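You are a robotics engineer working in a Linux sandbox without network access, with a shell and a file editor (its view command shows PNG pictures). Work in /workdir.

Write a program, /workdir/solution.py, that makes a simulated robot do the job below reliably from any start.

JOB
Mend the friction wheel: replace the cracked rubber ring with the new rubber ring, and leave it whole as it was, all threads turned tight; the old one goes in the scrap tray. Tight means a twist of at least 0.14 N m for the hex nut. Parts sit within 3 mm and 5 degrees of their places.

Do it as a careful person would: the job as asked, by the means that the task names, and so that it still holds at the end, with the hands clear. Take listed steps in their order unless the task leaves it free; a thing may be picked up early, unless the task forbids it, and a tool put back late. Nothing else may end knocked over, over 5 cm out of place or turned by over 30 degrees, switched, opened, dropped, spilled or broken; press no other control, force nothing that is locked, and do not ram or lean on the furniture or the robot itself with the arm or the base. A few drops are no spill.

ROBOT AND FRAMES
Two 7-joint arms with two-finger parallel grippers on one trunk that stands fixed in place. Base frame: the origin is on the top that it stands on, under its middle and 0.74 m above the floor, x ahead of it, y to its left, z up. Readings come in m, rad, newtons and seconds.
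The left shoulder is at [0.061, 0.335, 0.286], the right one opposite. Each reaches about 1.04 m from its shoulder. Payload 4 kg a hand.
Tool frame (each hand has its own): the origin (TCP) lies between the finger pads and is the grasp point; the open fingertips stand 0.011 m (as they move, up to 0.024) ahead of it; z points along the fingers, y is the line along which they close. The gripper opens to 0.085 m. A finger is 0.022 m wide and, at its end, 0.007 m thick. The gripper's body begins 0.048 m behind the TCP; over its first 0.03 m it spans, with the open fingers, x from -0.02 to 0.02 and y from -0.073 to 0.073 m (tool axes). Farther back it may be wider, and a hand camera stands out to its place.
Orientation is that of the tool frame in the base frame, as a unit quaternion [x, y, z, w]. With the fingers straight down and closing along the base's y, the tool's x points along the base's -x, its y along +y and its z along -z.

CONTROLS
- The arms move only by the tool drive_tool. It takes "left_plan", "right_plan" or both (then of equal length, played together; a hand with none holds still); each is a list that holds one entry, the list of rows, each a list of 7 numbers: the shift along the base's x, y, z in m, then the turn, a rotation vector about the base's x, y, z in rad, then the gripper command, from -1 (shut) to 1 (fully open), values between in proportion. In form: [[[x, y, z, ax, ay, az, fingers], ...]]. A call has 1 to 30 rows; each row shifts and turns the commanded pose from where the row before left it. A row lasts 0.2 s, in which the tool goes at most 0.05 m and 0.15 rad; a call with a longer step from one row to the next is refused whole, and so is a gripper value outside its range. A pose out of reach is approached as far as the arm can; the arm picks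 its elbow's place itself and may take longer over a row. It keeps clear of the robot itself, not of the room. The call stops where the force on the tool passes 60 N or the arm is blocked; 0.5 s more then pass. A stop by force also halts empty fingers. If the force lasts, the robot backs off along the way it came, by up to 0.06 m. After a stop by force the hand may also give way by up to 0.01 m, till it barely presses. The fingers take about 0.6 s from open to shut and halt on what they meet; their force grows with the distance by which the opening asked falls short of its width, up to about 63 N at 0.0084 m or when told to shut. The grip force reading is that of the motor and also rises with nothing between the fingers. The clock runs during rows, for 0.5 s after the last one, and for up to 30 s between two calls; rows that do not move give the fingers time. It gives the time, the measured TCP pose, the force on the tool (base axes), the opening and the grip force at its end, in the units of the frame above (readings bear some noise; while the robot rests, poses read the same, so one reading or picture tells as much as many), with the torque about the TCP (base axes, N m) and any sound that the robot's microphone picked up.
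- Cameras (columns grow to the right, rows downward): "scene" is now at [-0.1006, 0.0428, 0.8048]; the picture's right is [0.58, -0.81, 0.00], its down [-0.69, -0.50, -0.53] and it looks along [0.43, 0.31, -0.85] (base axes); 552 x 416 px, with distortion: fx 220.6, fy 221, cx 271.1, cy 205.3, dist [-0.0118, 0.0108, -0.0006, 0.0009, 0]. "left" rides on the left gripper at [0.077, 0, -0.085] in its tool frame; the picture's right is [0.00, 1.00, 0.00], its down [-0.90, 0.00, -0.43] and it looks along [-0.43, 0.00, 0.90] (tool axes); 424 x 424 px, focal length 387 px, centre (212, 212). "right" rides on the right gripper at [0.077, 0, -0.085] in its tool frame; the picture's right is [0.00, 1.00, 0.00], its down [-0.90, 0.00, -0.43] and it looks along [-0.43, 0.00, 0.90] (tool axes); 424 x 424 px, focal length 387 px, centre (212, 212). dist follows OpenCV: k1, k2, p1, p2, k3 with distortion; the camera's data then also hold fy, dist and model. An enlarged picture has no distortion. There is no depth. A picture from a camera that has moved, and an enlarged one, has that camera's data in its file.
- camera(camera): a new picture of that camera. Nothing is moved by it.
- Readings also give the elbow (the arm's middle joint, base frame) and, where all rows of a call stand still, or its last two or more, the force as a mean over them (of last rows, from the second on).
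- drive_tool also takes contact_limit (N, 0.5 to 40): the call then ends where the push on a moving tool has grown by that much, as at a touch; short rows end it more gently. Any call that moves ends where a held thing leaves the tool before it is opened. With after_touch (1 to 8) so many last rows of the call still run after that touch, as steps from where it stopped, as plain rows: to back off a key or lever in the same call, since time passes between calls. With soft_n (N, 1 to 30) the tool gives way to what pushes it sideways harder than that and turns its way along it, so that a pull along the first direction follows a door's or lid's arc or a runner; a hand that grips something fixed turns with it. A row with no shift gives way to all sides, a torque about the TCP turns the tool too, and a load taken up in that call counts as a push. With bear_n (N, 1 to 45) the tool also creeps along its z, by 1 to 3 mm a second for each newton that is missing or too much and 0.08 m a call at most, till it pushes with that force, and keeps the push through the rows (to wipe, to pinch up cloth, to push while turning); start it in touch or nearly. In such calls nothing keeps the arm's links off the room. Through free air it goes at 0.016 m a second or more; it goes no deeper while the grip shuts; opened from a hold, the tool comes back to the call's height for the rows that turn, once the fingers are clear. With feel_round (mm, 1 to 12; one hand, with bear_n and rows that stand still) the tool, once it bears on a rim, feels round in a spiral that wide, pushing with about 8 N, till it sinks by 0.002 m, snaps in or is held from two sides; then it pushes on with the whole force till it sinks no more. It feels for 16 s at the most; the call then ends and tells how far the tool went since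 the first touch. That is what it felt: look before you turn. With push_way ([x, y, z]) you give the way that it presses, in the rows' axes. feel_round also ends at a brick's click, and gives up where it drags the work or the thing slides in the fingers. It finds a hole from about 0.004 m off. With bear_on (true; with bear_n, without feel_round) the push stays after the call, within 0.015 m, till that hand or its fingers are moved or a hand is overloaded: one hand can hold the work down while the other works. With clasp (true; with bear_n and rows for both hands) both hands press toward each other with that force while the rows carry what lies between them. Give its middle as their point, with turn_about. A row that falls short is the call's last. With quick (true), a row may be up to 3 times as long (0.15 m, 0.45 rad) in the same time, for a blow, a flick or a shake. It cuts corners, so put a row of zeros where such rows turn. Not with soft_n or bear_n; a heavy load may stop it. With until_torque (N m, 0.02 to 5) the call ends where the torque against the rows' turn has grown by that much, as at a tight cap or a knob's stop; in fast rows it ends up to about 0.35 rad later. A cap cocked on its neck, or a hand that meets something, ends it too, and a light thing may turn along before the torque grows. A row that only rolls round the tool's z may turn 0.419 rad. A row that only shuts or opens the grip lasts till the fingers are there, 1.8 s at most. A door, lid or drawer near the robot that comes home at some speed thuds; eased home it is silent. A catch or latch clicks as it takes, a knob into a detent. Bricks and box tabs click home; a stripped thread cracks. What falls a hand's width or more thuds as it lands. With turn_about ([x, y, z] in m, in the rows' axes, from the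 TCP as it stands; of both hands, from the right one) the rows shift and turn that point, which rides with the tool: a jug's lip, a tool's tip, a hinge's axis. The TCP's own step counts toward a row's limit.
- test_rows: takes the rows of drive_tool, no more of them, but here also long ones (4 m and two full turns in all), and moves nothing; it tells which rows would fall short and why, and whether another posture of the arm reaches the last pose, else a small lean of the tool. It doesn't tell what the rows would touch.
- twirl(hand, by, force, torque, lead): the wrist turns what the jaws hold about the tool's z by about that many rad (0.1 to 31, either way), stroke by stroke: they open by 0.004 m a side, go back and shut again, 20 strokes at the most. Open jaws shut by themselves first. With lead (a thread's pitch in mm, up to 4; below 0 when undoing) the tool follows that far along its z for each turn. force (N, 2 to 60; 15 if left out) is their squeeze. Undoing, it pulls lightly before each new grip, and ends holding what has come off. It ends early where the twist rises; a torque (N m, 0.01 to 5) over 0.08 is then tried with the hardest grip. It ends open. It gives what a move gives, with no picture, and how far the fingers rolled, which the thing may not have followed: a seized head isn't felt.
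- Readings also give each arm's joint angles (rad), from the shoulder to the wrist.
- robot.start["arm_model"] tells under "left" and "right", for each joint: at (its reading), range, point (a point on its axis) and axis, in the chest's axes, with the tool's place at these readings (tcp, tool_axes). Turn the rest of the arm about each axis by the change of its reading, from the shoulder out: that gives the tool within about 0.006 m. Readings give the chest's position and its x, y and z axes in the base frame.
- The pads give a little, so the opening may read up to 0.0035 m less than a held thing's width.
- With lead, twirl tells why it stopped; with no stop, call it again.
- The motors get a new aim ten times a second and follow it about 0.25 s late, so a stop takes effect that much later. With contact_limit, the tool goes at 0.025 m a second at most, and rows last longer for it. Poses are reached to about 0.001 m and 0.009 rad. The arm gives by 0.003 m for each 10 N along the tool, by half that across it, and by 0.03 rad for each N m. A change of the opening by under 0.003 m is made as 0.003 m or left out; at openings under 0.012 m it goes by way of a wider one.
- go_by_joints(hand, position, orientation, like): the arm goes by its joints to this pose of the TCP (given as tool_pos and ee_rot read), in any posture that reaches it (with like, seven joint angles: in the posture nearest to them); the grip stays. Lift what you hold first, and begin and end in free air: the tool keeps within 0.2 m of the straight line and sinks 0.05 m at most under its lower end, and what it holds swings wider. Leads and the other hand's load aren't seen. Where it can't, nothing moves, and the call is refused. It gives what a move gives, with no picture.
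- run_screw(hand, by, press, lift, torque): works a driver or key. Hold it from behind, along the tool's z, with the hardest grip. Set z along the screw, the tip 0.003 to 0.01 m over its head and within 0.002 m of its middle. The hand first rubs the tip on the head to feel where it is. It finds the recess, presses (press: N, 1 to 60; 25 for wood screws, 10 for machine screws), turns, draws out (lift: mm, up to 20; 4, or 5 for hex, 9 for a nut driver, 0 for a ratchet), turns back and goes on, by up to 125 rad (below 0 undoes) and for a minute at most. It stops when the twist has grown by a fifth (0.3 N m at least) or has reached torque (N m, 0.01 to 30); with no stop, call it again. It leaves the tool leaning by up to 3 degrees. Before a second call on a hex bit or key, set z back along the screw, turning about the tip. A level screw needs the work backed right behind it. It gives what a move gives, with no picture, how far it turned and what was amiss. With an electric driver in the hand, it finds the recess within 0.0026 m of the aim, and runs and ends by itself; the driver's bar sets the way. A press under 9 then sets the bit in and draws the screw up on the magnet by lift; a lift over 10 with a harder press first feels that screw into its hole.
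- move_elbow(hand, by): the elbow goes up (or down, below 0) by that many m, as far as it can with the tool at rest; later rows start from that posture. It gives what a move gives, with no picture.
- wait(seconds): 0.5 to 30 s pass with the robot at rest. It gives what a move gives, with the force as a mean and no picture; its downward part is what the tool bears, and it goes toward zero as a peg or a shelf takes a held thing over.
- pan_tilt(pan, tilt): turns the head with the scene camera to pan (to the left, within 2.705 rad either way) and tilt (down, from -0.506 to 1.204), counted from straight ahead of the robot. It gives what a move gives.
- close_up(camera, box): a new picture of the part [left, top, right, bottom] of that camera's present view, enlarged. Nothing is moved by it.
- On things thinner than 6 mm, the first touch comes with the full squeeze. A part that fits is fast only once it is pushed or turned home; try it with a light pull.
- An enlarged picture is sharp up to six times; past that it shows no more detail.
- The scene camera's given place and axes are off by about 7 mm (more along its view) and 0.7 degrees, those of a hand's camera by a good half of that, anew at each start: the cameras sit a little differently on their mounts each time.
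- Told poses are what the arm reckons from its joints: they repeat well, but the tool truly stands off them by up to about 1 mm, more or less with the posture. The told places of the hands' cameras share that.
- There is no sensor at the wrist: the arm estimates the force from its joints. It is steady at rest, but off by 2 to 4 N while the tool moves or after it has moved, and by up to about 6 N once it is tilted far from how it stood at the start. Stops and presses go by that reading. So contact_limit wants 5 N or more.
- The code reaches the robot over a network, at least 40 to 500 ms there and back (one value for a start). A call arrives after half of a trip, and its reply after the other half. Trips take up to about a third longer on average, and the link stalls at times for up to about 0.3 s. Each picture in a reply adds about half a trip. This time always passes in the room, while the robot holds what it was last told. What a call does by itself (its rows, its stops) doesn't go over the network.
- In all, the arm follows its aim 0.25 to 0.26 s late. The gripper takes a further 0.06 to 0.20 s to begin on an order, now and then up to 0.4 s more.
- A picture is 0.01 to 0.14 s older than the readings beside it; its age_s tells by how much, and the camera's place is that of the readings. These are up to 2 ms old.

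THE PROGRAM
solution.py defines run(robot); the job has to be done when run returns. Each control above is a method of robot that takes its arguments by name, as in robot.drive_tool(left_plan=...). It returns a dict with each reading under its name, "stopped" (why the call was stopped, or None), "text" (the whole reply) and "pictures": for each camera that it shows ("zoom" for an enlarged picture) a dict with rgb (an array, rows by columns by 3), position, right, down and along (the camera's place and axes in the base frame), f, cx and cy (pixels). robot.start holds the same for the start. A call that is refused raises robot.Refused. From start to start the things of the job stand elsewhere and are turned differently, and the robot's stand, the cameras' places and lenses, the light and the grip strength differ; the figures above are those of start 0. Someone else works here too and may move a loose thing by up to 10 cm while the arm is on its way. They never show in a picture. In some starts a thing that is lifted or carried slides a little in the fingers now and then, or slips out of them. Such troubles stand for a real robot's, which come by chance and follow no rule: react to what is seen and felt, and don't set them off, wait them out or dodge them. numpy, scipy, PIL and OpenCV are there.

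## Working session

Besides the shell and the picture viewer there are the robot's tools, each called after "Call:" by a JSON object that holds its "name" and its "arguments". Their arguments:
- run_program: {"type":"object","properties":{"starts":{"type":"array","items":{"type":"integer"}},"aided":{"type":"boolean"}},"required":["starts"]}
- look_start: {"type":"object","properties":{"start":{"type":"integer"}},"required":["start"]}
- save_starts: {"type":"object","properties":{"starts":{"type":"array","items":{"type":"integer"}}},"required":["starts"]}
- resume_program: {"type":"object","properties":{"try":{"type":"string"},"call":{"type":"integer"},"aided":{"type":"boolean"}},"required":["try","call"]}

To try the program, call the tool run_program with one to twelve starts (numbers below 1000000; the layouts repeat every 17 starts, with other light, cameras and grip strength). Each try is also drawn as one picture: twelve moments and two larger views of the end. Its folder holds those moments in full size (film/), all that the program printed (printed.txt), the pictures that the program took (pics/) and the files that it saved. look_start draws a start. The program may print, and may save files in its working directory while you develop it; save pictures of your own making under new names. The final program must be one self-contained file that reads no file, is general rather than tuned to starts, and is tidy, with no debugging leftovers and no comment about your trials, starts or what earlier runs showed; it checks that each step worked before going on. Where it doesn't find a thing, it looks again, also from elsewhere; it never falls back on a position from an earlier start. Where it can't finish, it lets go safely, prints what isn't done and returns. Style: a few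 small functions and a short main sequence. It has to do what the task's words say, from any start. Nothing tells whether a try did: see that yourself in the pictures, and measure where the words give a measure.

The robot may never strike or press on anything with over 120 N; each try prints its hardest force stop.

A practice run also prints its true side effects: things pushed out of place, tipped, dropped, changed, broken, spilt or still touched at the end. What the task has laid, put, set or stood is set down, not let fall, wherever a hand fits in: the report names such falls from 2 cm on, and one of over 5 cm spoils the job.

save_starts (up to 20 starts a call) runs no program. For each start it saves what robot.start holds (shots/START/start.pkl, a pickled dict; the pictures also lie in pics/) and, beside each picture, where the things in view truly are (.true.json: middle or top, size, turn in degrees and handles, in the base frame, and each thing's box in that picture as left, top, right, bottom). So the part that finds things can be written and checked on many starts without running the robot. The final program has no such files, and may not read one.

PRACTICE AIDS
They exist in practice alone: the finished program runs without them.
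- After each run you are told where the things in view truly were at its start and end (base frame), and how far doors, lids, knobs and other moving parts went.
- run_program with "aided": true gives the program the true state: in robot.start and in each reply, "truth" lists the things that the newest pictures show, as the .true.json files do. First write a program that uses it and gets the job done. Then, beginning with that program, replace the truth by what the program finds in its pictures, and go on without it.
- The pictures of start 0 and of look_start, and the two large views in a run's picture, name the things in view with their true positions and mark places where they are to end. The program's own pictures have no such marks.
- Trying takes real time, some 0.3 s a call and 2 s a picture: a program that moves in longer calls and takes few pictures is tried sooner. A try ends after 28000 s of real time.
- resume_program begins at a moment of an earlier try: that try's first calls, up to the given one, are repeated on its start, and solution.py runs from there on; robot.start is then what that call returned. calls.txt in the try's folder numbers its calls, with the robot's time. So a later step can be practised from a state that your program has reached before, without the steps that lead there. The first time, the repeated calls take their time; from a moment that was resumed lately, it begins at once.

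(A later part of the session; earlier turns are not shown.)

```bash
cd /workdir && sed -n 330,660p main.py
```

```text
    def lower(self, stance, slack=0.0):
        """Come straight down to a stance, or `slack` past it, until something is touched; the height left."""
        self.tip = stance.tip
        for _ in range(2):
            self.sync()
            above = stance.raised(self.point[2] - stance.point[2])
            touched = self.go(above._asdict(), HOLD, stance.raised(-slack)._asdict(), HOLD, step=0.005, contact_limit=7)
            self.sync()
            left = self.point[2] - stance.point[2]
            if not touched or left < 0.002:
                break
            self.go(dict(point=self.point + UP * 0.003))
        return left

    def feel_round(self, stance, radius):
        """Bear down and search round for a way in; the height left to the stance."""
        self.go(HOLD, HOLD, feel_round=radius, **PRESS)
        self.sync()
        return self.point[2] - stance.point[2]

    def lift(self, height, limit=20):
        """Rise gently; True if nothing held the hand back."""
        self.sync()
        start = self.point
        self.go(dict(point=start + UP * height), HOLD, step=min(height / 3, 0.005), contact_limit=limit)
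        self.sync()
        return self.point[2] - start[2] > 0.7 * height

    def comes_free(self):
        """Pull lightly at what the fingers hold, and go back if it stays."""
        self.sync()
        stance = self.stance
        free = self.lift(0.006, limit=7)
        if not free:
            self.go(stance._asdict())
        return free

    def let_go(self, width):
        self.sync()
        self.held, self.tip = None, FINGERTIPS
        self.go(dict(width=width), HOLD, HOLD, dict(point=self.point + UP * 0.05), HOLD, step=0.015)

    def grips(self, grasp):
        return grasp.squeeze + 0.002 < self.read('gripper_width') and abs(self.read('gripper_width') - grasp.width) < 0.004

    def straighten(self):
        """Bring the elbow back over the line from shoulder to hand."""
        ahead = self.ahead(self.pos)
        like = [-self.sign * ahead, 0.4, 0, 1.6, 0, 1.2, -self.sign * (self.yaw - ahead)]
        if np.abs(self.read('joint angles') - like)[[0, 2]].max() > 0.7:
            try:
                self.state = self.robot.go_by_joints(hand=self.side, position=self.pos.tolist(),
                                                     orientation=self.rot.as_quat().tolist(), like=like)
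            except self.robot.Refused as refusal:
                print('The elbow stays where it is:', refusal)
            self.sync()


# ---------------------------------------------------------------- the things

# Where a thing can lie, the angles it may have there, and how far the hand has to turn there.
Place = namedtuple('Place', 'point angles swing', defaults=[0])


class Part:
    """A thing with its last known pose (x, y, z, angle) and, if it belongs in the wheel, its seat."""

    def __init__(self, name, shape, grasp=None, rest=0.0):
        self.name, self.shape, self.grasp, self.rest = name, shape, grasp, rest
        self.pose, self.seat, self.seated = None, None, False

    def sit(self):
        self.pose, self.seated = np.r_[self.seat.point, self.seat.angles[0]], True

    def place(self):
        if self.seated:
            return self.seat
        count = {0: 12, D(60): 6}.get(self.shape.period, 1)
        return Place(self.pose[:3], spokes(count, self.pose[3]))

    def loosen(self, hand, stance):
        """Get the seated part ready to be taken; the stance to take it from."""
        return stance

    def detach(self, hand, stance):
        """Free the gripped part from its seat."""

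    def attach(self, hand, left):
        """Bring the held part home, from `left` over its seat; False if it does not go on."""
        return left < 0.002 or left < 0.02 and hand.feel_round(hand.aimed, 4) < 0.002


class Nut(Part):
    """Turned by the fingertips, a sixth of a turn at a stroke, so that they stay clear of the hub.

    Its seat is the start of the thread; `lowest` is what the fingers feel of its top when it is run down.
    """

    lowest = None

    def strokes(self, hand, stance, way, count=1, squeeze=NUT_GRASP.squeeze, sweep=D(60)):
        """Let go, turn back, grip and turn on, `count` times; way is 1 to undo and -1 to do up."""
        start = stance._replace(yaw=stance.yaw - D(30) * (1 + way))
        stroke = [dict(width=NUT_GRASP.opening), start._asdict(), HOLD, dict(width=squeeze),
                  dict(point=start.point + UP * way * STROKE_RISE, yaw=start.yaw + way * sweep), HOLD]
        for done in range(0, count, 3):
            hand.go(stroke[0])
            hand.sync()
            hand.go(*(stroke * min(3, count - done))[1:], turn=0.36, quick=True)

    def feel_top(self, hand, stance):
        """Touch the top with shut fingers, and end with them open round the nut."""
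        hand.go(dict(width=NUT_GRASP.opening), stance.raised(0.024)._asdict(), dict(width=0), HOLD)
        top = hand.lower(stance)
        hand.go(stance.raised(0.024)._asdict(), dict(width=NUT_GRASP.opening), HOLD)
        if hand.lower(stance) > 0.003:
            raise Trouble(f'the fingers do not get round the {self.name}')
        return top

    def feel_axis(self, hand, stance):
        """Each grip draws the hand onto the stud's axis along the line of closing; two of them fix it."""
        lines = ray(stance.yaw + np.array([D(90), D(30)]))
        levels = []
        for line in lines:
            hand.go(dict(yaw=hand.yaw + wrap(bearing(line) - D(90) - hand.yaw)), HOLD, dict(width=NUT_GRASP.squeeze), HOLD)
            if not hand.grips(NUT_GRASP):
                raise Trouble(f'the grip on the {self.name} failed')
            levels.append(line @ (hand.read('tool_pos') + Rot.from_quat(hand.read('ee_rot')).apply(stance.tip))[:2])
            hand.go(dict(width=NUT_GRASP.opening))
        self.seat.point[:2] = np.linalg.solve(lines, levels)

    def spin(self, hand, stance, height):
        """Run it along the stud to `height` strokes over its lowest; the low stance that it is turned from."""
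        for _ in range(TRIES):
            low = stance._replace(point=at(self.seat.point, NUT_SEAT))
            top = self.feel_top(hand, low)
            if self.lowest is None:
                self.feel_axis(hand, low)
                self.lowest, low = top, stance._replace(point=at(self.seat.point, NUT_SEAT))
            count = round(height - (top - self.lowest) / STROKE_RISE)
            if abs(count) <= 3:
                return low
            self.strokes(hand, low, np.sign(count), abs(count))
        raise Trouble(f'the {self.name} does not turn')

    def loosen(self, hand, stance):
        return self.spin(hand, stance, 30).raised(THREAD_START - NUT_SEAT)

    def detach(self, hand, stance):
        for _ in range(16):
            if hand.comes_free():
                return
            self.strokes(hand, stance, 1)
        raise Trouble(f'the {self.name} does not come off')

    def attach(self, hand, left):
        for feel in (False, True) if left < 0.003 else ():
            if feel:
                hand.lower(hand.aimed, slack=0.004)
                hand.feel_round(hand.aimed, 3)
            hand.go(HOLD, dict(yaw=hand.aimed.yaw - D(60)), HOLD, bear_n=5, push_way=[0, 0, -1])
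            if not hand.comes_free():
                return True
        return False

    def tighten(self, hand, stance):
        """Run it down until it wedges the fingers apart, then finish with a hard grip."""
        low = self.spin(hand, stance, 2)
        for _ in range(12):
            self.strokes(hand, low, -1, sweep=D(30))
            if hand.read('gripper_width') < NUT_GRASP.width + 0.0008:
                hand.go(dict(yaw=low.yaw - D(60)), HOLD)
            if hand.read('gripper_width') >= NUT_GRASP.width + 0.0008:
                return self.strokes(hand, low, -1, squeeze=FINAL[self.name])
        raise Trouble(f'the {self.name} does not get tight')


class Bench:
    """What is known of the table, and the two arms that work on it."""

    def __init__(self, robot):
        self.robot, self.hands = robot, (Hand(robot, 'left'), Hand(robot, 'right'))
        self.wheel, self.tray, self.stand = Part('wheel', DISC), Part('scrap tray', TRAY), Part('wrench stand', STAND)
        self.wrench = Part('wrench', WRENCH, WRENCH_GRASP, WRENCH_REST)
        self.plate = Part('side plate', PLATE, PLATE_GRASP)
        self.old_ring, self.new_ring = Part('cracked ring', OLD_RING, RING_GRASP), Part('new ring', NEW_RING, RING_GRASP)
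        self.nuts = [Nut(f'{nth} nut', NUT, NUT_GRASP) for nth in ('first', 'second', 'third')]
        self.parts = [self.wheel, self.tray, self.stand, self.wrench, self.plate, self.old_ring, self.new_ring, *self.nuts]
        self.near = self.far = self.busy = self.table = None

    # ------------------------------------------------------------ getting about

    def obstacles(self, clear_of=None):
        """Upright cylinders (x, y, radius, top) for the things that lie about."""
        return np.array([(*p.pose[:2], p.shape.radius, p.pose[2] + p.shape.height) for p in self.parts
                         if p.pose is not None and not p.seated and all(p is not h.held for h in self.hands)
                         and (clear_of is None or gap(p.pose, clear_of) > 0.04)] + [(0, 0, 0, 0)])

    def strain(self, hand, stance, swing=0):
        """How awkward a stance is: for the arm, and for the things round the hand."""
        total, things = stance.lean / D(10), self.obstacles(stance.point)
        for pose in (stance, stance._replace(yaw=stance.yaw + swing)):
            wrist, balls = pose.of(WRIST), pose.of(BALLS[:, :3])
            if not 0.25 < np.linalg.norm(wrist - hand.shoulder) < 0.73:
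                return math.inf
            aside = np.linalg.norm(balls[:, None, :2] - things[:, :2], axis=2) - things[:, 2]
            room = np.hypot(np.maximum(aside, 0), np.maximum(balls[:, 2:] - things[:, 3], 0)) - BALLS[:, 3:]
            excess = ((0.015 - room.min()) / 0.004, (0.32 - gap(wrist, hand.shoulder)) / 0.03,
                      (np.abs(balls[:, 0] - 0.19).max() - 0.18) / 0.03, (abs(pose.yaw - hand.ahead(wrist)) - D(100)) / D(30),
                      *[(0.17 - gap(p, other.shoulder)) / 0.02 for p in (wrist, *balls[3::4]) for other in self.hands])
            total += sum(max(e, 0) for e in excess) / 2
        return total

    def way(self, hand, start, goal, spread=0.06):
        """Legs that rise over the things on the way, cross over and end above or at the goal."""
        points, things = route(start.point, goal.point, hand.shoulder), self.obstacles()
        fine = np.concatenate([np.linspace(a, b, 5) for a, b in zip(points, points[1:])])
        aside = np.linalg.norm(fine[:, None] - things[:, :2], axis=2).min(axis=0) - things[:, 2]
        height = np.select([aside < spread, aside < 0.15], [things[:, 3] + 0.025, things[:, 3] - 0.03], 0.03).max()
        legs = [dict(tip=goal.tip, point=at(start.point, max(height, start.point[2])))]
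        for share, xy in zip(np.linspace(0, 1, len(points))[1:], points[1:]):
            z, yaw, lean = (a + share * (b - a) for a, b in zip((start.point[2], *start[1:3]), (goal.point[2], *goal[1:3])))
            legs.append(dict(point=at(xy, max(z, height)), yaw=yaw, lean=lean))
        return legs

    def stances(self, hand, places, turn=0.0, lean=0.0, tip=FINGERTIPS):
        """(strain, stance, place) for each way the hand can stand at the places, the easiest first."""
        options = []
        for rank, place in enumerate(places):
            for angle in place.angles:
                middle = Stance(place.point, angle + turn + place.swing / 2, lean, tip)
                ahead = hand.ahead(middle.of(WRIST))
                stance = middle._replace(yaw=ahead + wrap(middle.yaw - ahead) - place.swing / 2)
                options.append((self.strain(hand, stance, place.swing) + 0.1 * rank + 0.1 * abs(middle.yaw - ahead), stance, place))
        return sorted((o for o in options if o[0] < math.inf), key=lambda o: o[0])

    def visit(self, hand, options, spread=0.06):
        """Go above the first of the options that the arm can reach; its stance, or None."""
        hand.sync()
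        for _, stance, place in options[:12]:
            legs = self.way(hand, hand.stance.by(stance.tip), stance, spread)
            if hand.can(*legs, stance._asdict(), dict(yaw=stance.yaw + place.swing)):
                hand.go(*legs, HOLD)
                return stance
        return None

    def park(self, hand):
        hand.sync()
        hand.tip = FINGERTIPS
        if gap(hand.point, hand.home.point) > 0.01 or hand.point[2] > 0.2:
            hand.go(*self.way(hand, hand.stance, hand.home), dict(width=OPEN), HOLD)
            hand.straighten()

    def use(self, hand):
        """Only one arm is out over the table at a time."""
        if self.busy not in (None, hand):
            self.park(self.busy)
        self.busy = hand
        return hand

    # ------------------------------------------------------------ finding things

    def scene(self):
        return View(self.robot.camera(camera='scene')['pictures']['scene'])

    def sight(self, part, view, reach=0.13):
        """Look for a part round where it last was, or all over the table; True if it shows."""
        guess = part.pose if part.pose is not None else np.array([0.18, 0, part.rest, 0])
        taken = [p.pose for p in self.parts if p is not part and p.shape is part.shape and p.pose is not None]
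        for z in dict.fromkeys((guess[2], part.rest)):
            pose = locate(view, part.shape, np.r_[guess[:2], z, guess[3]], reach if part.pose is not None else 0.8, taken)
            if pose is not None:
                part.pose = pose
                return True
        return False

    def look_at(self, hand, point, yaws, distance):
        """A view of a point from the easiest stance; None if the arm gets to none."""
        place = Place(point, yaws)
        options = [(strain, stance.by(FINGERTIPS), place) for lean in (0, D(15), D(25))
                   for strain, stance, _ in self.stances(self.use(hand), [place], lean=lean, tip=UP * distance)]
        return hand.look() if self.visit(hand, sorted(options, key=lambda o: o[0])) else None

    def find(self, *parts):
        """Search with the head's camera, then with the hands' from one station after another."""
        middle = self.wheel.pose if self.wheel.pose is not None else np.zeros(2)
        first = parts[0].pose if parts[0].pose is not None else self.near.home.point
        stations = [at((x, middle[1] + y), 0.03) for x in (0.12, 0.3) for y in np.linspace(-0.36, 0.36, 5)]
        for point in [None] + sorted(stations, key=lambda p: gap(p, first)):
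            if point is None:
                view = self.scene()
            else:
                view = self.look_at(self.hands[int(point[1] < 0)], point, spokes(12), 0.18)
            parts = [p for p in parts if not (view and (view.hand or p.shape is not NUT) and self.sight(p, view, 0.6))]
            if not parts:
                return
        raise Trouble(f'{parts[0].name} is not to be found')

    def calibrate(self, hand):
        """Look at the wheel from several sides: that gives its pose and the camera's mount for this arm."""
        views, pose = [], self.wheel.pose
        for offset, distance in ((-60, 0.09), (-20, 0.12), (20, 0.09), (60, 0.12), (0, 0.08), (90, 0.09), (-90, 0.09)):
            view = len(views) < 4 and self.look_at(hand, at(pose, NUT_SEAT), [self.near.ahead(pose[:3]) + D(offset)], distance)
            found = locate(view, WHEEL, pose, 0.05) if view else None
            if found is not None:
                views, pose = views + [view], found
        if len(views) < 2:
            raise Trouble(f'the {hand.side} hand cannot get a good look at the wheel')
        hand.wheel = self.wheel.pose = fit(views, WHEEL, pose, (0.02, 0.02, 0.0003, 1), (0.004,) * 3 + (0.007,) * 3)
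        hand.mount = views[0].mount

    def survey(self):
        """Draw the arms aside and find everything."""
        scenes = [View(self.robot.start['pictures']['scene'])]
        side = self.wheel.pose[1] if self.sight(self.wheel, scenes[0]) else 0.0
        self.near, self.far = self.hands if side > 0 else self.hands[::-1]
        for hand, azimuth, reach in ((self.near, D(30) + 2.4 * abs(side), 0.36), (self.far, 0, 0.29)):
            hand.home = Stance(at(hand.shoulder[:2] + reach * ray(hand.sign * azimuth), 0.17), 0, 0)
            hand.go(dict(point=np.minimum(hand.point, (0.34, 1, 1))), dict(point=at(hand.home.point, hand.point[2]), yaw=0))
            self.park(hand)
        scenes.append(self.scene())
        self.find(self.wheel)
        seen = self.wheel.pose
        self.calibrate(self.near)
        for scene in scenes:
            scene.position = scene.position + at(self.wheel.pose - seen, 0)
        hidden = [p for p in (self.tray, self.new_ring, self.wrench) if not any(self.sight(p, scene) for scene in scenes)]
        if hidden:
            self.find(*hidden)
        cells, room = bare_table(scenes)
        self.table = cells, np.maximum(room, 0.1 - np.linalg.norm(cells - self.new_ring.pose[:3], axis=1))
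```

```bash
cd /workdir && sed -n 660,960p main.py; cat debug.py
```

```text
        self.table = cells, np.maximum(room, 0.1 - np.linalg.norm(cells - self.new_ring.pose[:3], axis=1))

    def find_seats(self):
        """Set out the wheel's seats as the arm that works on them sees them."""
        self.calibrate(self.far)
        centre, angle = self.far.wheel[:2], self.far.wheel[3]
        self.plate.seat = Place(at(centre, PLATE_SEAT), [angle])
        between_studs = [a + d for a in spokes(3, angle + D(60)) for d in (0, D(-15), D(15))]
        self.old_ring.seat = self.new_ring.seat = Place(at(centre, RING_SEAT), between_studs)
        for nut, azimuth in zip(self.nuts, spokes(3, angle)):
            nut.seat = Place(at(centre + STUD_CIRCLE * ray(azimuth), THREAD_START), spokes(2, azimuth), D(-60))
        for part in (self.plate, self.old_ring, *self.nuts):
            part.sit()

    def centre_seats(self):
        """The studs, found by touch, give the wheel's middle better than the camera does."""
        for part in (self.plate, self.old_ring):
            part.seat.point[:2] = np.mean([nut.seat.point[:2] for nut in self.nuts], axis=0)

    def spots(self, part, hands):
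        """Free places on the table that the given hands reach, the nearest to the wheel first."""
        cells, room = self.table
        things = self.obstacles(None if part.seated or part is self.busy.held else part.pose)
        aside = np.linalg.norm(cells[:, None, :2] - things[:, :2], axis=2) - things[:, 2] - np.where(things[:, 3] > 0.07, 0.08, 0)
        free = (np.minimum(room - 0.02, aside.min(axis=1) - 0.025) > part.shape.radius) & (room > 0.045) & (cells[:, 0] > 0.14)
        cost = np.linalg.norm(cells - self.wheel.pose[:3], axis=1)
        for hand in self.hands:
            reach = np.linalg.norm(cells[:, :2] - hand.shoulder[:2], axis=1)
            free &= (0.18 < reach) & (reach < (0.67 if hand in hands else 2))
            cost += 3 * np.maximum(0.3 - reach, 0) * (hand in hands)
        return [Place(cell, spokes(12)) for cell in cells[free][np.argsort(cost[free])[:12:2]]]

    # ------------------------------------------------------------ handling things

    def choose_grip(self, hand, part, places):
        """(turn, stance) of the easiest grip with which the hand can also set the part on one of the places."""
        grasp, options = part.grasp, []
        for lean in grasp.leans:
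            for turn in grasp.turns:
                rise = grasp.rise + (0.011 * math.sin(lean) if grasp.pad[2] else 0)
                tip = grasp.pad - attitude(0, lean).inv().apply(at(grasp.wall * ray(-turn), rise))
                picks, puts = (self.stances(hand, p, turn, lean, tip)[:4] for p in ([part.place()], places))
                options += [(a[0] + b[0], turn, a, b) for a in picks for b in puts]
        reachable = {}
        for _, turn, pick, put in sorted(options, key=lambda o: o[0])[:60]:
            self.use(hand).sync()
            above = pick[1].by(FINGERTIPS)
            legs = [*self.way(hand, hand.stance.by(FINGERTIPS), above), above._asdict(), dict(yaw=above.yaw + pick[2].swing)]
            if id(pick) not in reachable:
                reachable[id(pick)] = hand.can(*legs)
            onward = [*self.way(hand, pick[1], put[1])[::2], put[1].raised(0.05)._asdict(), put[1]._asdict()]
            if reachable[id(pick)] and hand.can(*legs[::2], above._asdict(), *onward, dict(yaw=put[1].yaw + put[2].swing)):
                return turn, pick[1]
        return None

    def hover(self, hand, stance, width):
        hand.sync()
        hand.go(*self.way(hand, hand.stance.by(FINGERTIPS), stance.by(FINGERTIPS).raised(0.04)), dict(width=width), HOLD)

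    def take(self, hand, part, turn, stance):
        """Look at the part from above, grip it and lift it; False if it turns out to lie elsewhere."""
        grasp, before = part.grasp, part.pose
        self.hover(hand, stance, grasp.opening)
        if part.seated:
            stance = part.loosen(hand, stance)
        elif not self.sight(part, hand.look()):
            self.find(part)
            return False
        else:
            change = (part.pose - before) * (1, 1, 1, bool(part.shape.period))
            if np.linalg.norm(change[:3]) > 0.012 or abs(change[3]) > D(15):
                return False
            stance = stance._replace(point=part.pose[:3], yaw=stance.yaw + change[3])
        if hand.lower(stance) > 0.003:
            raise Trouble(f'the fingers met something at the {part.name}')
        hand.go(dict(width=grasp.squeeze), HOLD, HOLD)
        if not hand.grips(grasp):
            raise Trouble(f'the grip on the {part.name} failed')
        hand.sync()
        tip = hand.rot.inv().apply(stance.point - hand.pos)
        tip[1] = stance.tip[1]
        if part.seated:
            part.detach(hand, stance)
        hand.held, hand.grip, part.seated = part, (turn, stance.lean, tip), False
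        if not hand.lift(0.03):
            raise Trouble(f'the {part.name} is stuck')
        return True

    def carry(self, hand, places):
        """Carry the held part over one of the places; the stance that sets it there."""
        part = hand.held
        spread = max(0.06, part.grasp.wall + 0.045, part.shape.radius + 0.01)
        stance = self.visit(hand, self.stances(hand, places, *hand.grip), spread)
        if stance is None:
            raise Trouble(f'the {hand.side} arm reaches no place for the {part.name}')
        return stance

    def put(self, hand, places):
        """Lower the held part on one of the places until it touches; how high over the place it stays."""
        hand.aimed = self.carry(hand, places)
        left = hand.lower(hand.aimed, slack=0.004)
        if not hand.grips(hand.held.grasp):
            raise Trouble(f'the {hand.held.name} has left the hand')
        return left

    def put_in(self, hand, holder, places):
        """Like put, after a look at whether the tray or stand is still where it was."""
        for height in holder.shape.radius + np.array([0.05, 0.13, 0.05]):
            self.carry(hand, [place._replace(point=at(place.point, height)) for place in places()])
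            view, before = hand.look(), holder.pose
            if (self.sight(holder, view, 0.02) or self.sight(holder, view)) and gap(holder.pose, before) < 0.02:
                return self.put(hand, places())
        raise Trouble(f'the {holder.name} does not show')

    def release(self, hand):
        part = hand.held
        part.pose = np.r_[hand.aimed.point, hand.aimed.yaw - hand.grip[0]]
        hand.let_go(part.grasp.opening)

    def set_aside(self, hand, hands):
        """Set the held part on the table, where the given hands reach it, and see how it lies."""
        part, spots = hand.held, self.spots(hand.held, hands)
        for _ in range(3):
            if -0.003 < self.put(hand, spots) < 0.015:
                self.release(hand)
                if not self.sight(part, hand.look()):
                    self.find(part)
                return
            hand.lift(0.03)
            spots = [s for s in self.spots(part, hands) if gap(s.point, hand.aimed.point) > 0.03]
        raise Trouble(f'there is no room for the {part.name}')

    def stow(self, hand):
        """Stand the wrench in its stand again, turned as it was."""
        for _ in range(3):
            left = self.put_in(hand, self.stand, lambda: [Place(at(self.stand.pose, WRENCH_REST), [self.wrench.pose[3]])])
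            if 0.022 < left < 0.06:
                left = hand.feel_round(hand.aimed, 10)
            if left <= 0.022:
                return self.release(hand)
            hand.lift(0.02)
        raise Trouble('the wrench does not go into its stand')

    def recover(self):
        """After a mishap: set down what the hand still holds, or note where it was lost, and draw back."""
        hand = self.busy
        part = hand.held
        hand.sync()
        if part and hand.grips(part.grasp):
            hand.lift(0.02)
            return self.stow(hand) if part is self.wrench else self.set_aside(hand, [hand])
        if part:
            part.pose = np.r_[hand.point[:2], part.rest, part.pose[3]]
        hand.let_go(hand.read('gripper_width') + 0.008)
        self.park(hand)

    def persist(self, what, attempt):
        """Repeat an attempt until it returns True, recovering from mishaps in between."""
        mishap = False
        for _ in range(TRIES):
            try:
                if mishap:
                    self.recover()
                mishap = False
                if attempt():
                    return
            except Trouble as trouble:
                print('Trying again:', trouble)
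                mishap = True
        raise Trouble(f'could not {what}')

    def bring(self, part, places, arrive):
        """Take a part to one of its places, by way of the table where one arm cannot do it all."""
        def attempt():
            both = [self.far, self.near]
            for hand, direct in [(h, True) for h in (both if part.grasp.wall else both[:1])] + [(h, False) for h in both]:
                grip = self.choose_grip(hand, part, places() if direct else self.spots(part, self.hands))
                if grip:
                    break
            else:
                raise Trouble(f'no arm can move the {part.name}')
            if self.take(hand, part, *grip) and direct and arrive(hand):
                return True
            if hand.held:
                hand.lift(0.02)
                self.set_aside(hand, [hand] if direct else both)
        self.persist(f'move the {part.name}', attempt)


# ---------------------------------------------------------------- the steps

def nut_place(hand, k):
    stud = hand.wheel[:2] + STUD_CIRCLE * ray(hand.wheel[3] + k * D(120))
    return Place(at(stud, NUT_TOP), spokes(18), D(100))


def break_loose(bench, hand, k):
    """Turn the socket on a nut until it drops over it, and on from there; False if it does not drop."""
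    if bench.put(hand, [nut_place(hand, k)]) > 0.0035:
        return False
    start = hand.aimed
    for feel in (False, True):
        if feel:
            hand.lift(0.014)
            hand.lower(start, slack=0.004)
            hand.feel_round(start, 3)
        hand.go(dict(yaw=start.yaw + D(65)), HOLD, turn=0.07, **PRESS)
        hand.sync()
        if hand.point[2] < NUT_TOP - 0.004:
            hand.go(dict(yaw=start.yaw + D(100)), HOLD, turn=0.07, **PRESS)
            return hand.lift(0.02)
    return False


def loosen_nuts(bench):
    hand, wrench, tight = bench.near, bench.wrench, [0, 1, 2]

    def attempt():
        if tight:
            grip = bench.choose_grip(hand, wrench, [nut_place(hand, tight[0])])
            if not grip:
                raise Trouble('the wrench is out of reach')
            if not bench.take(hand, wrench, *grip):
                return False
            bench.stand.pose = np.r_[wrench.pose[:2], 0, wrench.pose[3]]
            while tight and break_loose(bench, hand, tight[0]):
                tight.pop(0)
            bench.stow(hand)
        return not tight
    bench.persist('loosen the nuts', attempt)


def lay_aside(bench, part):
    def arrive(hand):
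        bench.set_aside(hand, [bench.far])
        return True
    bench.bring(part, lambda: bench.spots(part, [bench.far]), arrive)


def scrap(bench, ring):
    def places():
        return [Place(at(bench.tray.pose, 0.004), spokes(4, bench.tray.pose[3] + D(a))) for a in (45, 25, 65)]

    def arrive(hand):
        if bench.put_in(hand, bench.tray, places) > 0.012:
            return False
        bench.release(hand)
        return locate(hand.look(), SCRAP_RING, ring.pose, 0.03) is not None
    bench.bring(ring, places, arrive)


def install(bench, part):
    def arrive(hand):
        if not part.attach(hand, bench.put(hand, [part.seat])):
            return False
        bench.release(hand)
        part.sit()
        return True
    bench.bring(part, lambda: [part.seat], arrive)


def tighten(bench, nut):
    def attempt():
        grip = bench.choose_grip(bench.far, nut, [nut.seat])
        if not grip:
            raise Trouble(f'the {nut.name} is out of reach')
        bench.hover(bench.far, grip[1], NUT_GRASP.opening)
        nut.tighten(bench.far, grip[1])
        bench.far.let_go(NUT_GRASP.opening)
        return True
    bench.persist(f'tighten the {nut.name}', attempt)


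def run(robot):
    bench = Bench(robot)
    try:
        bench.survey()
        loosen_nuts(bench)
        bench.find_seats()
        for nut in bench.nuts:
            lay_aside(bench, nut)
        bench.centre_seats()
        lay_aside(bench, bench.plate)
        scrap(bench, bench.old_ring)
        for part in (bench.new_ring, bench.plate, *bench.nuts):
            install(bench, part)
        for nut in bench.nuts:
            tighten(bench, nut)
        print('The wheel is mended.')
    except Trouble as trouble:
        print('Not done:', trouble)
        bench.recover()
    bench.park(bench.busy)


# ======== practice logging (not part of the final program)
import builtins as _b, traceback as _tb, time as _time, pickle as _pk
np.set_printoptions(precision=4, suppress=True, linewidth=220)
_log = open('log.txt', 'w')
def log(*a): _b.print(*a, file=_log, flush=True)
def print(*a):
    log('PRINT', *a); _b.print(*[str(x)[:160] for x in a])
_T = {}; _views = []; _clock = [0]
class _Spy:
    def __init__(s, robot): s._r = robot; s.start = robot.start; s.Refused = robot.Refused; s.n = 0; s.tests = 0
    def __getattr__(s, name):
        def call(**k):
            try: r = getattr(s._r, name)(**k)
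            except s.Refused as e:
                log('   REFUSED', name, str(e)[:200]); raise
            s.n += 1
            if name == 'test_rows':
                s.tests += 1
                if 'fall short' in r['text']: log('   test:', r['text'][r['text'].find('fall short'):][:130])
            elif name == 'camera':
                log(f'   #{s.n} camera', k['camera'], *[(t['name'][:7], t.get('centre'), t['yaw'], t.get('tilt')) for t in r.get('truth', []) if t['name'] not in ('scrap', 'leaflet') and _T.get((t['name'], str(t.get('centre')))) != (t['yaw'], t.get('tilt'))])
                for t in r.get('truth', []): _T[t['name'], str(t.get('centre'))] = (t['yaw'], t.get('tilt'))
            else:
                side = k.get('hand') or ('left' if 'left_plan' in k else 'right'); H = _H[side]; _clock[0] = r['clock']
                R = Rot.from_quat(r[side + '_ee_rot']); y, l, _ = R.as_euler('ZYX', degrees=True)
                opts = ' '.join(f'{a}={b}' for a, b in k.items() if a in ('contact_limit', 'bear_n', 'feel_round', 'quick'))
                snd = [x for x in r['text'].split('\n') if 'sound' in x.lower() or 'heard' in x.lower()]
                log(f"   #{s.n} {name[:5]} {side[0]} t={r['clock']:.0f} tip", np.array(r[side + '_tool_pos']) + R.apply(H.tip), f"y{y:.0f} l{l:.0f} w{r[side + '_gripper_width']:.4f} g{r[side + '_grasp_force']:.0f} F",
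                    np.round(r[side + '_force']).astype(int), 'q', np.round(r[side + '_joint angles'], 1)[[0, 1, 2, 6]], opts, (r['stopped'] or '')[:70], *snd)
            return r
        return call
_H = {}
def _short(x):
    if isinstance(x, Part): return x.name
    if isinstance(x, Hand): return x.side
    if isinstance(x, Stance): return f'{x.point} y{math.degrees(x.yaw):.0f} l{math.degrees(x.lean):.0f}'
    if isinstance(x, tuple): return '(' + ' '.join(_short(y) for y in x) + ')'
    if isinstance(x, float): return f'{x:.4f}'
    if isinstance(x, (bool, int, np.bool_, np.ndarray, type(None))): return str(x)
    return ''
def _wrap(owner, name, enter=False):
    f = getattr(owner, name) if owner else globals()[name]
    def g(*a, **k):
        if enter: log(f'>> {name}', *[_short(x) for x in a], f't={_clock[0]:.0f}')
        r = f(*a, **k)
        extra = [a[1].pose] if name == 'sight' and r else [a[1].wheel, a[1].mount * 1000] if name == 'calibrate' else []
        log(f'<< {name}', *[_short(x) for x in a], '->', _short(r), *extra)
        return r
    setattr(owner, name, g) if owner else globals().__setitem__(name, g)
for _n in ('sight', 'calibrate', 'choose_grip', 'put', 'release'): _wrap(Bench, _n)
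for _n in ('find', 'take', 'set_aside', 'stow', 'bring', 'park'): _wrap(Bench, _n, True)
for _n in ('detach', 'attach', 'spin'): _wrap(Nut, _n, True)
_wrap(Nut, 'feel_top'); _wrap(Part, 'attach', True)
_fa = Nut.feel_axis
def _fa2(s, hand, stance):
    b = s.seat.point.copy(); _fa(s, hand, stance); log('<< feel_axis', b, '->', s.seat.point)
Nut.feel_axis = _fa2
_tg = Nut.tighten
def _tg2(s, hand, stance):
    _tg(s, hand, stance); hand.let_go(0.024); hand.look()
Nut.tighten = _tg2
_wrap(None, 'break_loose', True)
_hi = Hand.__init__
def _hinit(s, robot, side): _H[side] = s; _hi(s, robot, side)
Hand.__init__ = _hinit
_run = run
def run(robot):
    spy = _Spy(robot)
    try: _run(spy)
    except Exception as e:
        log(_tb.format_exc()); _b.print('CRASH', repr(e)[:200])
    log('END t=%.0f calls %d tests %d' % (_clock[0], spy.n, spy.tests))
_wrap(Nut, 'tighten', True)
_sp = Bench.spots
def _sp2(s, part, hands):
    r = _sp(s, part, hands); log('<< spots', part.name, [h.side for h in hands], len(r), r[0].point if r else ''); return r
Bench.spots = _sp2
_sc = scrap
def scrap(bench, ring):
    for hs in ([bench.far], [bench.near], bench.hands): bench.spots(ring, hs)
    _sc(bench, ring)
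_bt = bare_table
def bare_table(views):
    cells, room = _bt(views); _pk.dump((cells, room), open('table.pkl', 'wb')); return cells, room
```

```bash
cd /workdir && ls; ls runs | tr '\n' ' '; cat exp.py | head -60; cat fast.py | head -40
```

```text
__pycache__
core.py
debug.py
dev.py
dmont.py
exp.py
fast.py
gfit.py
last.sh
lib.py
main.py
main_v1.py
mk.sh
mont.py
motion.py
ortho.py
pics
runs
shots
solution.py
start0
vision.py
vtest.py
vtest2.py
vtest3.py
vtest4.py
002_start10 003_start12 004_start12 005_start12 006_start12 007_start12 008_start12 009_start12 010_start10 010_start2 010_start6 011_start2 012_start0 012_start1 012_start12 012_start2 012_start4 012_start6 013_start23 013_start40 013_start57 013_start6 013_start74 013_start91 014_start6 014_start91 015_start12 016_start12 017_start12 018_start12 019_start12 020_start12 021_start12 022_start114 022_start131 022_start148 022_start165 022_start182 022_start199 022_start216 022_start29 022_start46 022_start63 022_start80 022_start97 023_start17 023_start18 023_start19 023_start20 023_start21 023_start22 023_start23 023_start24 023_start25 024_start36 024_start44 024_start51 025_start34 025_start35 025_start36 025_start38 025_start40 025_start44 025_start46 025_start47 026_start34 026_start35 026_start36 026_start40 026_start44 026_start46 027_start34 027_start35 027_start36 027_start37 027_start40 027_start44 027_start46 027_start47 028_start36 029_start36 030_start36 

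def run(robot):
    h = Hand(robot, 'right'); h.width = 0
    h.tip = -attitude(0, D(25)).inv().apply([0, 0, 0.091]); h.sync()
    y0 = h.yaw; out = []
    def nuts():
        return [t['yaw'] for t in robot.camera(camera='right')['truth'] + robot.camera(camera='scene')['truth'] if t['name'] == 'hex nut']
    for k in range(1, 28):
        try: h.go(dict(yaw=y0 - D(5) * k), HOLD, HOLD)
        except Trouble: out.append(h.state['text'][:200]); break
        snd = [x for x in h.state['text'].split('\n') if 'heard' in x.lower()]
        h2 = Rot.from_quat(h.read('ee_rot')).as_euler('ZYX')[0]
        F = h.read('force'); lever = h.rot.apply(h.tip)
        out.append(f"{math.degrees(wrap(h2 - y0)):.0f}:{h.read('ft_torque')[2]:.2f}{snd or ''}/{h.read('gripper_width')*1000:.0f}")
        if snd: break
    print(' '.join(out)); h.lift(0.04); print(nuts())


def run(robot):
    bench = Bench(robot)
    try:
        bench.survey()
        loosen_nuts(bench)
        bench.find_seats()
        for part in (*bench.nuts, bench.plate):
            g = bench.choose_grip(bench.far, part, bench.spots(part, [bench.far]))
            log('SPOTS', [s.point[:2] for s in bench.spots(part, [bench.far])])
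        bench.choose_grip(bench.far, bench.old_ring, [Place(at(bench.tray.pose, 0.004), spokes(12))])
        bench.choose_grip(bench.far, bench.old_ring, bench.spots(bench.old_ring, bench.hands))
        bench.choose_grip(bench.far, bench.new_ring, [bench.new_ring.seat])
        bench.choose_grip(bench.use(bench.near), bench.new_ring, bench.spots(bench.new_ring, bench.hands))
    except Trouble as trouble:
        print('Not done:', trouble)
```

```bash
cd /workdir && for r in 003_start12 004_start12 005_start12 006_start12 007_start12 008_start12 009_start12; do echo "== $r"; ls runs/$r | tr '\n' ' '; head -c 700 runs/$r/printed.txt; echo; done
```

```text
== 003_start12
calls.txt film film.png pics printed.txt solution.py clock: 1.9
left_tool_pos: [0.25, -0.2205, 0.2494]
left_ee_rot: [0.0, 1.0, 0.001, 0.002]
left_force: [-0.3, 0.9, 1.5]
left_ft_torque: [-0.14, -0.02, -0.15]
left_gripper_width: 0.0851
left_grasp_force: 0.1
left_joint angles: [1.25, 0.702, 0.023, 1.023, -0.01, 1.417, 1.911]
left_elbow: [0.1509, 0.074, 0.6072]
right_tool_pos: [0.4346, -0.4512, 0.2962]
right_ee_rot: [-0.001, 1.0, -0.001, -0.002]
right_force: [0.0, 0.1, 0.0]
right_ft_torque: [-0.02, 0.0, 0.0]
right_gripper_width: 0.0851
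right_grasp_force: 0.0
right_joint angles: [0.475, 0.323, 1.066, 1.663, -0.288, 1.33, -2.501]
right_elbow: [0.187, -0.2738, 0.6831]
left joints allow a turn about the tool's z of: [1.396, -5.411]
chest position: [0
== 004_start12
calls.txt film film.png pics printed.txt solution.py move t=1.9 p [ 0.25   -0.2205  0.2494] yaw 180.0 tilt 0.26 F [-0.3, 0.9, 1.5] T [-0.14, -0.02, -0.15] w 0.0851 gf 0.1 q [1.25, 0.702, 0.023, 1.023, -0.01, 1.417, 1.911]  
move t=6.9 p [ 0.2002 -0.2198  0.1594] yaw -0.0 tilt 0.36 F [1.2, 0.4, 2.4] T [-0.08, 0.24, -0.12] w 0.0851 gf 0.0 q [1.689, 0.812, 0.742, 1.285, -0.55, 1.248, -0.935]  
move t=8.4 p [ 0.1643 -0.2202  0.101 ] yaw 0.1 tilt 0.23 F [1.2, -0.7, 2.4] T [0.02, 0.27, -0.07] w 0.0221 gf 0.1 q [1.751, 0.866, 0.703, 1.382, -0.581, 1.107, -0.962]  
move t=10.4 p [ 0.1654 -0.2201  0.0775] yaw 0.1 tilt 0.23 F [0.4, 1.2, 1.2] T [-0.31, -0.05, -0.14] w 0.0221 gf 0.1 q [1.74, 0.897, 0.682, 1.401, -0.599, 1.058, -0.948]  
     TRUE hex nut 
== 005_start12
calls.txt film film.png pics printed.txt solution.py move t=14.2 p [ 0.1654 -0.2194  0.0765] yaw 0.1 tilt 0.23 F [0.6, -0.8, 1.4] T [-0.09, 0.0, -0.19] w 0.0221 gf 0.1 q [1.74, 0.895, 0.679, 1.407, -0.597, 1.052, -0.948]  
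move t=15.9 p [ 0.1652 -0.2204  0.0758] yaw 0.1 tilt 0.47 F [-0.3, -3.1, 2.8] T [-0.11, 0.09, -0.04] w 0.0132 gf 62.5 q [1.747, 0.897, 0.682, 1.41, -0.597, 1.042, -0.951]  
     TRUE hex nut [0.165, -0.22, 0.055] yaw 91.0 tilt 0 [0.05, 0.06]
     TRUE hex nut [0.217, -0.25, 0.055] yaw 90.0 tilt 0 [0.05, 0.06]
     TRUE hex nut [0.217, -0.19, 0.055] yaw 90.0 tilt 0 [0.05, 0.06]
rows t=17.1 p [ 0.1651 -0.2203  0.0757] yaw 2.1 tilt 0.51 F [0.5, -1.5, 1.8] T [-0.33, 0.28, -0.34] w 0.0132 gf 62.5 q [1.751, 0.897, 0.688, 1.414, -0
== 006_start12
calls.txt film film.png pics printed.txt solution.py move t=1.9 p [ 0.2497 -0.1503  0.2502] yaw 180.0 tilt 0.11 F [1.3, 1.2, -0.2] T [-0.38, 0.24, -0.19] w 0.0851 gf 0.1 q [1.196, 0.534, 0.005, 1.321, 0.0, 1.286, 1.951]  
move t=6.8 p [ 0.2    -0.1505  0.1999] yaw -0.1 tilt 0.26 F [1.2, 0.6, 1.9] T [-0.11, 0.23, -0.09] w 0.0851 gf 0.0 q [1.733, 0.62, 0.754, 1.497, -0.445, 1.201, -0.908]  
move t=8.2 p [ 0.1298 -0.1161  0.1505] yaw -21.2 tilt 0.11 F [1.5, 1.5, 1.0] T [-0.3, 0.32, -0.04] w 0.0851 gf 0.1 q [1.836, 0.559, 0.634, 1.745, -0.389, 0.967, -0.682]  
     TRUE socket wrench [0.074, -0.117, 0.057] yaw 69.0 tilt 0 [0.006, 0.108]
move t=10.0 p [ 0.1601 -0.1176  0.13  ] yaw 0.4 tilt 28.49 F [1.3, 1.1, 1.1] T [-0.29, -0.05, 0.06] w 0.0851 gf 
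== 007_start12
calls.txt film film.png pics printed.txt solution.py move t=33.2 p [ 0.2178 -0.19    0.1499] yaw -0.1 tilt 0.11 F [0.6, -0.9, 0.6] T [-0.03, 0.14, -0.01] w 0.0155 gf 62.6 q [1.66, 0.764, 0.71, 1.401, -0.515, 1.166, -0.881]  
move t=35.0 p [ 0.2175 -0.1902  0.1457] yaw -0.2 tilt 0.32 F [1.2, 0.5, 1.3] T [-0.26, 0.32, -0.22] w 0.0155 gf 62.5 q [1.655, 0.766, 0.702, 1.408, -0.518, 1.152, -0.878] STOP stopped in row 6 (left hand): the force on the tool changed by as much as was asked; the commanded pose now lies on the row's line, as far along as the tool got
stopped in row 6 (left hand): the force on the tool changed by as much as was asked; the commanded pose now lies on the row's line, as far along as the tool got
rows t=36.2 p [ 0.2173 -0.1903
== 008_start12
calls.txt film film.png log.txt pics printed.txt solution.py 
== 009_start12
calls.txt film film.png log.txt pics printed.txt solution.py 
```

```bash
cd /workdir && cut -c1-200 runs/005_start12/printed.txt | grep -v "^ *TRUE hex nut \[0.217" | cut -c1-150 | head -40; tail -25 runs/005_start12/solution.py
```

```text
move t=14.2 p [ 0.1654 -0.2194  0.0765] yaw 0.1 tilt 0.23 F [0.6, -0.8, 1.4] T [-0.09, 0.0, -0.19] w 0.0221 gf 0.1 q [1.74, 0.895, 0.679, 1.407, -0.59
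move t=15.9 p [ 0.1652 -0.2204  0.0758] yaw 0.1 tilt 0.47 F [-0.3, -3.1, 2.8] T [-0.11, 0.09, -0.04] w 0.0132 gf 62.5 q [1.747, 0.897, 0.682, 1.41, -0
     TRUE hex nut [0.165, -0.22, 0.055] yaw 91.0 tilt 0 [0.05, 0.06]
rows t=17.1 p [ 0.1651 -0.2203  0.0757] yaw 2.1 tilt 0.51 F [0.5, -1.5, 1.8] T [-0.33, 0.28, -0.34] w 0.0132 gf 62.5 q [1.751, 0.897, 0.688, 1.414, -0
rows t=18.3 p [ 0.1651 -0.2203  0.0757] yaw 4.7 tilt 0.34 F [0.0, -1.3, -1.1] T [-0.49, 0.04, -0.52] w 0.0132 gf 62.5 q [1.749, 0.897, 0.693, 1.415, -
     TRUE hex nut [0.165, -0.22, 0.055] yaw 91.0 tilt 0 [0.05, 0.06]
rows t=19.5 p [ 0.165  -0.2203  0.0758] yaw 7.5 tilt 0.32 F [0.9, -2.8, 2.3] T [-0.08, 0.44, -0.68] w 0.0135 gf 62.6 q [1.754, 0.902, 0.703, 1.414, -0
rows t=20.7 p [ 0.1649 -0.2203  0.0757] yaw 10.3 tilt 0.23 F [0.7, -1.8, 0.9] T [-0.34, 0.22, -0.68] w 0.0135 gf 62.8 q [1.758, 0.904, 0.714, 1.415, -
     TRUE hex nut [0.165, -0.22, 0.055] yaw 93.0 tilt 0 [0.05, 0.06]
rows t=21.9 p [ 0.1647 -0.2204  0.0757] yaw 13.3 tilt 0.32 F [2.3, -3.6, 1.9] T [-0.35, 0.45, -0.56] w 0.0139 gf 62.9 q [1.765, 0.909, 0.724, 1.412, -
rows t=23.1 p [ 0.1649 -0.2205  0.0757] yaw 16.1 tilt 0.41 F [1.0, -1.7, 1.5] T [-0.56, 0.17, -0.62] w 0.0145 gf 62.7 q [1.772, 0.909, 0.735, 1.417, -
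     TRUE hex nut [0.165, -0.22, 0.055] yaw 93.0 tilt 0 [0.05, 0.06]
rows t=24.3 p [ 0.165  -0.2205  0.0757] yaw 19.1 tilt 0.51 F [2.0, -3.4, 1.8] T [-0.19, 0.25, -0.39] w 0.0145 gf 62.5 q [1.778, 0.915, 0.749, 1.414, -
rows t=25.4 p [ 0.1653 -0.2204  0.0757] yaw 21.9 tilt 0.49 F [0.7, -4.9, -0.7] T [0.0, 0.12, -0.54] w 0.0149 gf 62.6 q [1.782, 0.916, 0.757, 1.417, -0
     TRUE hex nut [0.165, -0.22, 0.055] yaw 93.0 tilt 0 [0.05, 0.06]
import sys; sys.path.insert(0,'/workdir')
from lib import *
def run(robot):
    A=Arm(robot,'left'); A.g=gcmd(0.022)
    A.move([0.165,-0.22,0.076],hold=2)
    A.move(w=0.0,hold=4)
    truth(robot.camera(camera='left'))
    for i in range(8):
        A.rows([[0,0,0,0,0,0.05,-1]]+[[0]*6+[-1]]*2)
        if i%2: truth(robot.camera(camera='left'))
```

```bash
cd /workdir && for r in runs/02[2-7]_start{34,44,47,80,182}; do [ -d $r ] && { echo "== $r"; grep -h "PRINT" $r/log.txt | cut -c1-120 | uniq -c | head -8; }; done
```

```text
== runs/025_start34
      1 PRINT Trying again: the left arm stopped: stopped in row 2 (left hand): it sank and bears again, or is held from two sid
      1 PRINT Not done: the left arm stopped: stopped in row 2 (left hand): it sank and bears again, or is held from two sides; 
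== runs/026_start34
      1 PRINT Trying again: the right arm stopped: stopped in row 6 (right hand): the held thing left the tool; the commanded po
      1 PRINT Trying again: the left arm stopped: stopped in row 7 (left hand): the held thing left the tool; the commanded pose
      4 PRINT Trying again: cracked ring is not to be found
      1 PRINT Not done: could not move the cracked ring
== runs/027_start34
      1 PRINT Trying again: the scrap tray does not show
      1 PRINT The wheel is mended.
== runs/024_start44
== runs/025_start44
      1 PRINT Trying again: the right arm stopped: stopped in row 7 (right hand): the held thing left the tool; the commanded po
      1 PRINT Trying again: the grip on the nut 1 failed
      1 PRINT Trying again: the right arm stopped: stopped in row 10 (right hand): the held thing left the tool; the commanded p
      3 PRINT Trying again: nut 1 does not come off
      1 PRINT Not done: the nut 1 could not be put in its place
== runs/026_start44
      8 PRINT Trying again: the right arm reaches no place for the cracked ring
      1 PRINT Not done: could not move the cracked ring
== runs/027_start44
      1 PRINT Trying again: the left arm stopped: stopped in row 13 (left hand): the held thing left the tool; the commanded pos
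      1 PRINT Trying again: the left arm stopped: stopped in row 5 (left hand): the held thing left the tool; the commanded pose
      1 PRINT Not done: could not loosen the nuts
== runs/025_start47
      1 PRINT Trying again: the right arm stopped: stopped in row 9 (right hand): the held thing left the tool; the commanded po
      5 PRINT Trying again: the grip on the nut 2 failed
      1 PRINT Not done: the nut 2 could not be put in its place
== runs/027_start47
      1 PRINT Trying again: the right arm stopped: stopped in row 7 (right hand): the held thing left the tool; the commanded po
      1 PRINT The wheel is mended.
== runs/022_start80
== runs/022_start182
```

```bash
cd /workdir && grep -n "PRINT" runs/027_start44/log.txt | head -3; awk '/>> take/{c++} c>=1' runs/027_start44/log.txt | cut -c1-190 | head -60
```

```text
44:PRINT Trying again: the left arm stopped: stopped in row 13 (left hand): the held thing left the tool; the commanded pose is now the measured one
107:PRINT Trying again: the left arm stopped: stopped in row 5 (left hand): the held thing left the tool; the commanded pose is now the measured one
138:PRINT Not done: could not loosen the nuts
>> take  left wrench 3.1416 [ 0.2631 -0.1406  0.006 ] y-241 l25 t=37
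   #27 drive l t=46 tip [ 0.2583 -0.1301  0.1333] y140 l24 w0.0851 g0 F [ 2 -1  0] q [ 0.6  0.7 -1.1  1.5]  
   #28 drive l t=48 tip [ 0.2674 -0.1504  0.1328] y119 l25 w0.0403 g0 F [1 0 0] q [ 0.4  0.8 -1.2  1.9]  
   #29 camera left
<< sight  wrench  -> True [ 0.2553 -0.1367  0.006  -1.1082]
   #30 drive l t=52 tip [ 0.2554 -0.1361  0.0059] y117 l25 w0.0403 g0 F [1 0 0] q [ 0.5  0.8 -1.1  1.7] contact_limit=7 
   #31 drive l t=54 tip [ 0.255  -0.1363  0.0073] y116 l25 w0.0157 g64 F [ 1 -1  0] q [ 0.5  0.9 -1.1  1.7]  
   #32 drive l t=56 tip [ 0.2554 -0.1365  0.0364] y116 l25 w0.0157 g64 F [ 0  0 -2] q [ 0.4  0.8 -1.1  1.8] contact_limit=20 
<< take  left wrench 3.1416 [ 0.2631 -0.1406  0.006 ] y-241 l25 -> True
>> break_loose  left 0 t=56
   #34 drive l t=59 tip [0.2075 0.0032 0.0935] y-175 l25 w0.0000 g43 F [ 2 -1 -1] q [ 0.8  0.5 -1.   0.8]  stopped in row 13 (left hand): the held thing left the tool; the comma
PRINT Trying again: the left arm stopped: stopped in row 13 (left hand): the held thing left the tool; the commanded pose is now the measured one
   #35 drive l t=61 tip [0.2174 0.0037 0.2122] y-175 l25 w0.0079 g0 F [ 1 -1 -2] q [ 0.7  0.4 -1.1  0.9]  
>> park  left t=61
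   #36 drive l t=67 tip [0.3418 0.5614 0.1698] y0 l0 w0.0851 g0 F [ 1 -1 -1] q [-0.8  0.3 -0.1  0.7]  
<< park  left -> None
<< choose_grip  left wrench  -> (0.0000 [0.208  0.0032 0.006 ] y-63 l25)
>> take  left wrench 0.0000 [0.208  0.0032 0.006 ] y-63 l25 t=67
   #39 drive l t=75 tip [0.2031 0.0128 0.1332] y-64 l25 w0.0403 g0 F [0 0 0] q [ 0.8  0.7 -0.6 -0.3]  
   #40 camera left ('socket ', [0.217, -0.025, 0.051], -8.0, 0)
<< sight  wrench  -> True [ 0.2163 -0.0264  0.006  -0.1515]
<< take  left wrench 0.0000 [0.208  0.0032 0.006 ] y-63 l25 -> False
<< choose_grip  left wrench  -> (0.0000 [ 0.2163 -0.0264  0.006 ] y-9 l25)
>> take  left wrench 0.0000 [ 0.2163 -0.0264  0.006 ] y-9 l25 t=75
   #43 drive l t=78 tip [ 0.2069 -0.0258  0.1338] y-9 l25 w0.0403 g0 F [1 1 0] q [ 0.6  0.6 -0.4 -0.8]  
   #44 camera left
<< sight  wrench  -> True [ 0.2198 -0.0237  0.006  -0.1345]
   #45 drive l t=82 tip [ 0.2188 -0.0232  0.0054] y-8 l25 w0.0403 g0 F [0 2 0] q [ 0.6  0.7 -0.4 -0.8] contact_limit=7 
   #46 drive l t=83 tip [ 0.2188 -0.0233  0.0055] y-8 l25 w0.0160 g64 F [0 2 1] q [ 0.6  0.7 -0.4 -0.8]  
   #47 drive l t=85 tip [ 0.2193 -0.023   0.0359] y-8 l25 w0.0160 g63 F [ 1  1 -3] q [ 0.6  0.7 -0.4 -0.8] contact_limit=20 
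<< take  left wrench 0.0000 [ 0.2163 -0.0264  0.006 ] y-9 l25 -> True
>> break_loose  left 0 t=85
   #49 drive l t=90 tip [0.1846 0.073  0.0905] y-140 l25 w0.0160 g64 F [ 2 -1 -1] q [ 0.8  0.5 -0.9  0.3]  
   #50 drive l t=92 tip [0.185  0.0719 0.066 ] y-140 l25 w0.0160 g63 F [ 2 -1  2] q [ 0.8  0.5 -0.9  0.3] contact_limit=7 stopped in row 10 (left hand): the force on the tool changed by as m
   #51 drive l t=93 tip [0.1858 0.0721 0.069 ] y-140 l25 w0.0160 g64 F [ 2 -2  0] q [ 0.8  0.5 -0.9  0.3]  
   #52 drive l t=95 tip [0.1838 0.072  0.0661] y-140 l25 w0.0160 g63 F [ 2 -1  0] q [ 0.8  0.5 -0.9  0.3] contact_limit=7 stopped in row 5 (left hand): the force on the tool changed by as mu
   #53 drive l t=96 tip [0.1848 0.0715 0.0691] y-140 l25 w0.0160 g64 F [ 2  0 -2] q [ 0.8  0.5 -0.9  0.3]  
<< put  left  -> 0.0061
<< break_loose  left 0 -> False
>> stow  left t=96
   #55 drive l t=100 tip [ 0.2197 -0.0242  0.0995] y-8 l25 w0.0160 g64 F [ 0  3 -2] q [ 0.6  0.6 -0.5 -0.8]  
   #56 camera left ('hex nut', [0.185, 0.07, 0.055], -89.0, 0) ('hex nut', [0.132, 0.1, 0.055], -90.0, 0) ('hex nut', [0.132, 0.04, 0.055], -90.0, 0) ('socket ', [0.217, -0.024, 0.145], -8.0
<< sight  wrench stand  0.0200 -> False
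<< sight  wrench stand  -> True [ 0.2397  0.0297  0.     -0.4742]
   #58 drive l t=102 tip [0.2384 0.0303 0.1804] y-8 l25 w0.0160 g64 F [ 1  1 -1] q [ 0.5  0.4 -0.5 -0.8]  
   #59 camera left ('socket ', [0.236, 0.03, 0.225], -8.0, 0)
<< sight  wrench stand  0.0200 -> True [ 0.2298  0.0428  0.     -0.1407]
   #61 drive l t=104 tip [0.2303 0.0419 0.091 ] y-8 l25 w0.0160 g64 F [0 2 0] q [ 0.5  0.5 -0.4 -0.7]  
   #62 drive l t=109 tip [0.2313 0.0433 0.0063] y-8 l25 w0.0160 g64 F [1 1 1] q [ 0.5  0.7 -0.4 -0.7] contact_limit=7 stopped in row 21 (left hand): the force on the tool changed by as muc
<< put  left  -> 0.0003
   #63 drive l t=111 tip [0.2197 0.0447 0.1244] y-8 l25 w0.0403 g0 F [1 0 0] q [ 0.5  0.6 -0.4 -0.7]  
<< release  left -> None
<< stow  left -> None
<< choose_grip  left wrench  -> (0.0000 [0.2298 0.0428 0.006 ] y-8 l25)
>> take  left wrench 0.0000 [0.2298 0.0428 0.006 ] y-8 l25 t=111
   #66 drive l t=113 tip [0.2192 0.0445 0.1328] y-8 l25 w0.0403 g0 F [1 0 0] q [ 0.5  0.5 -0.4 -0.7]  
   #67 camera left ('socket ', [0.229, 0.042, 0.051], -8.0, 0)
<< sight  wrench  -> False
>> find  wrench t=113
   #68 camera scene
```

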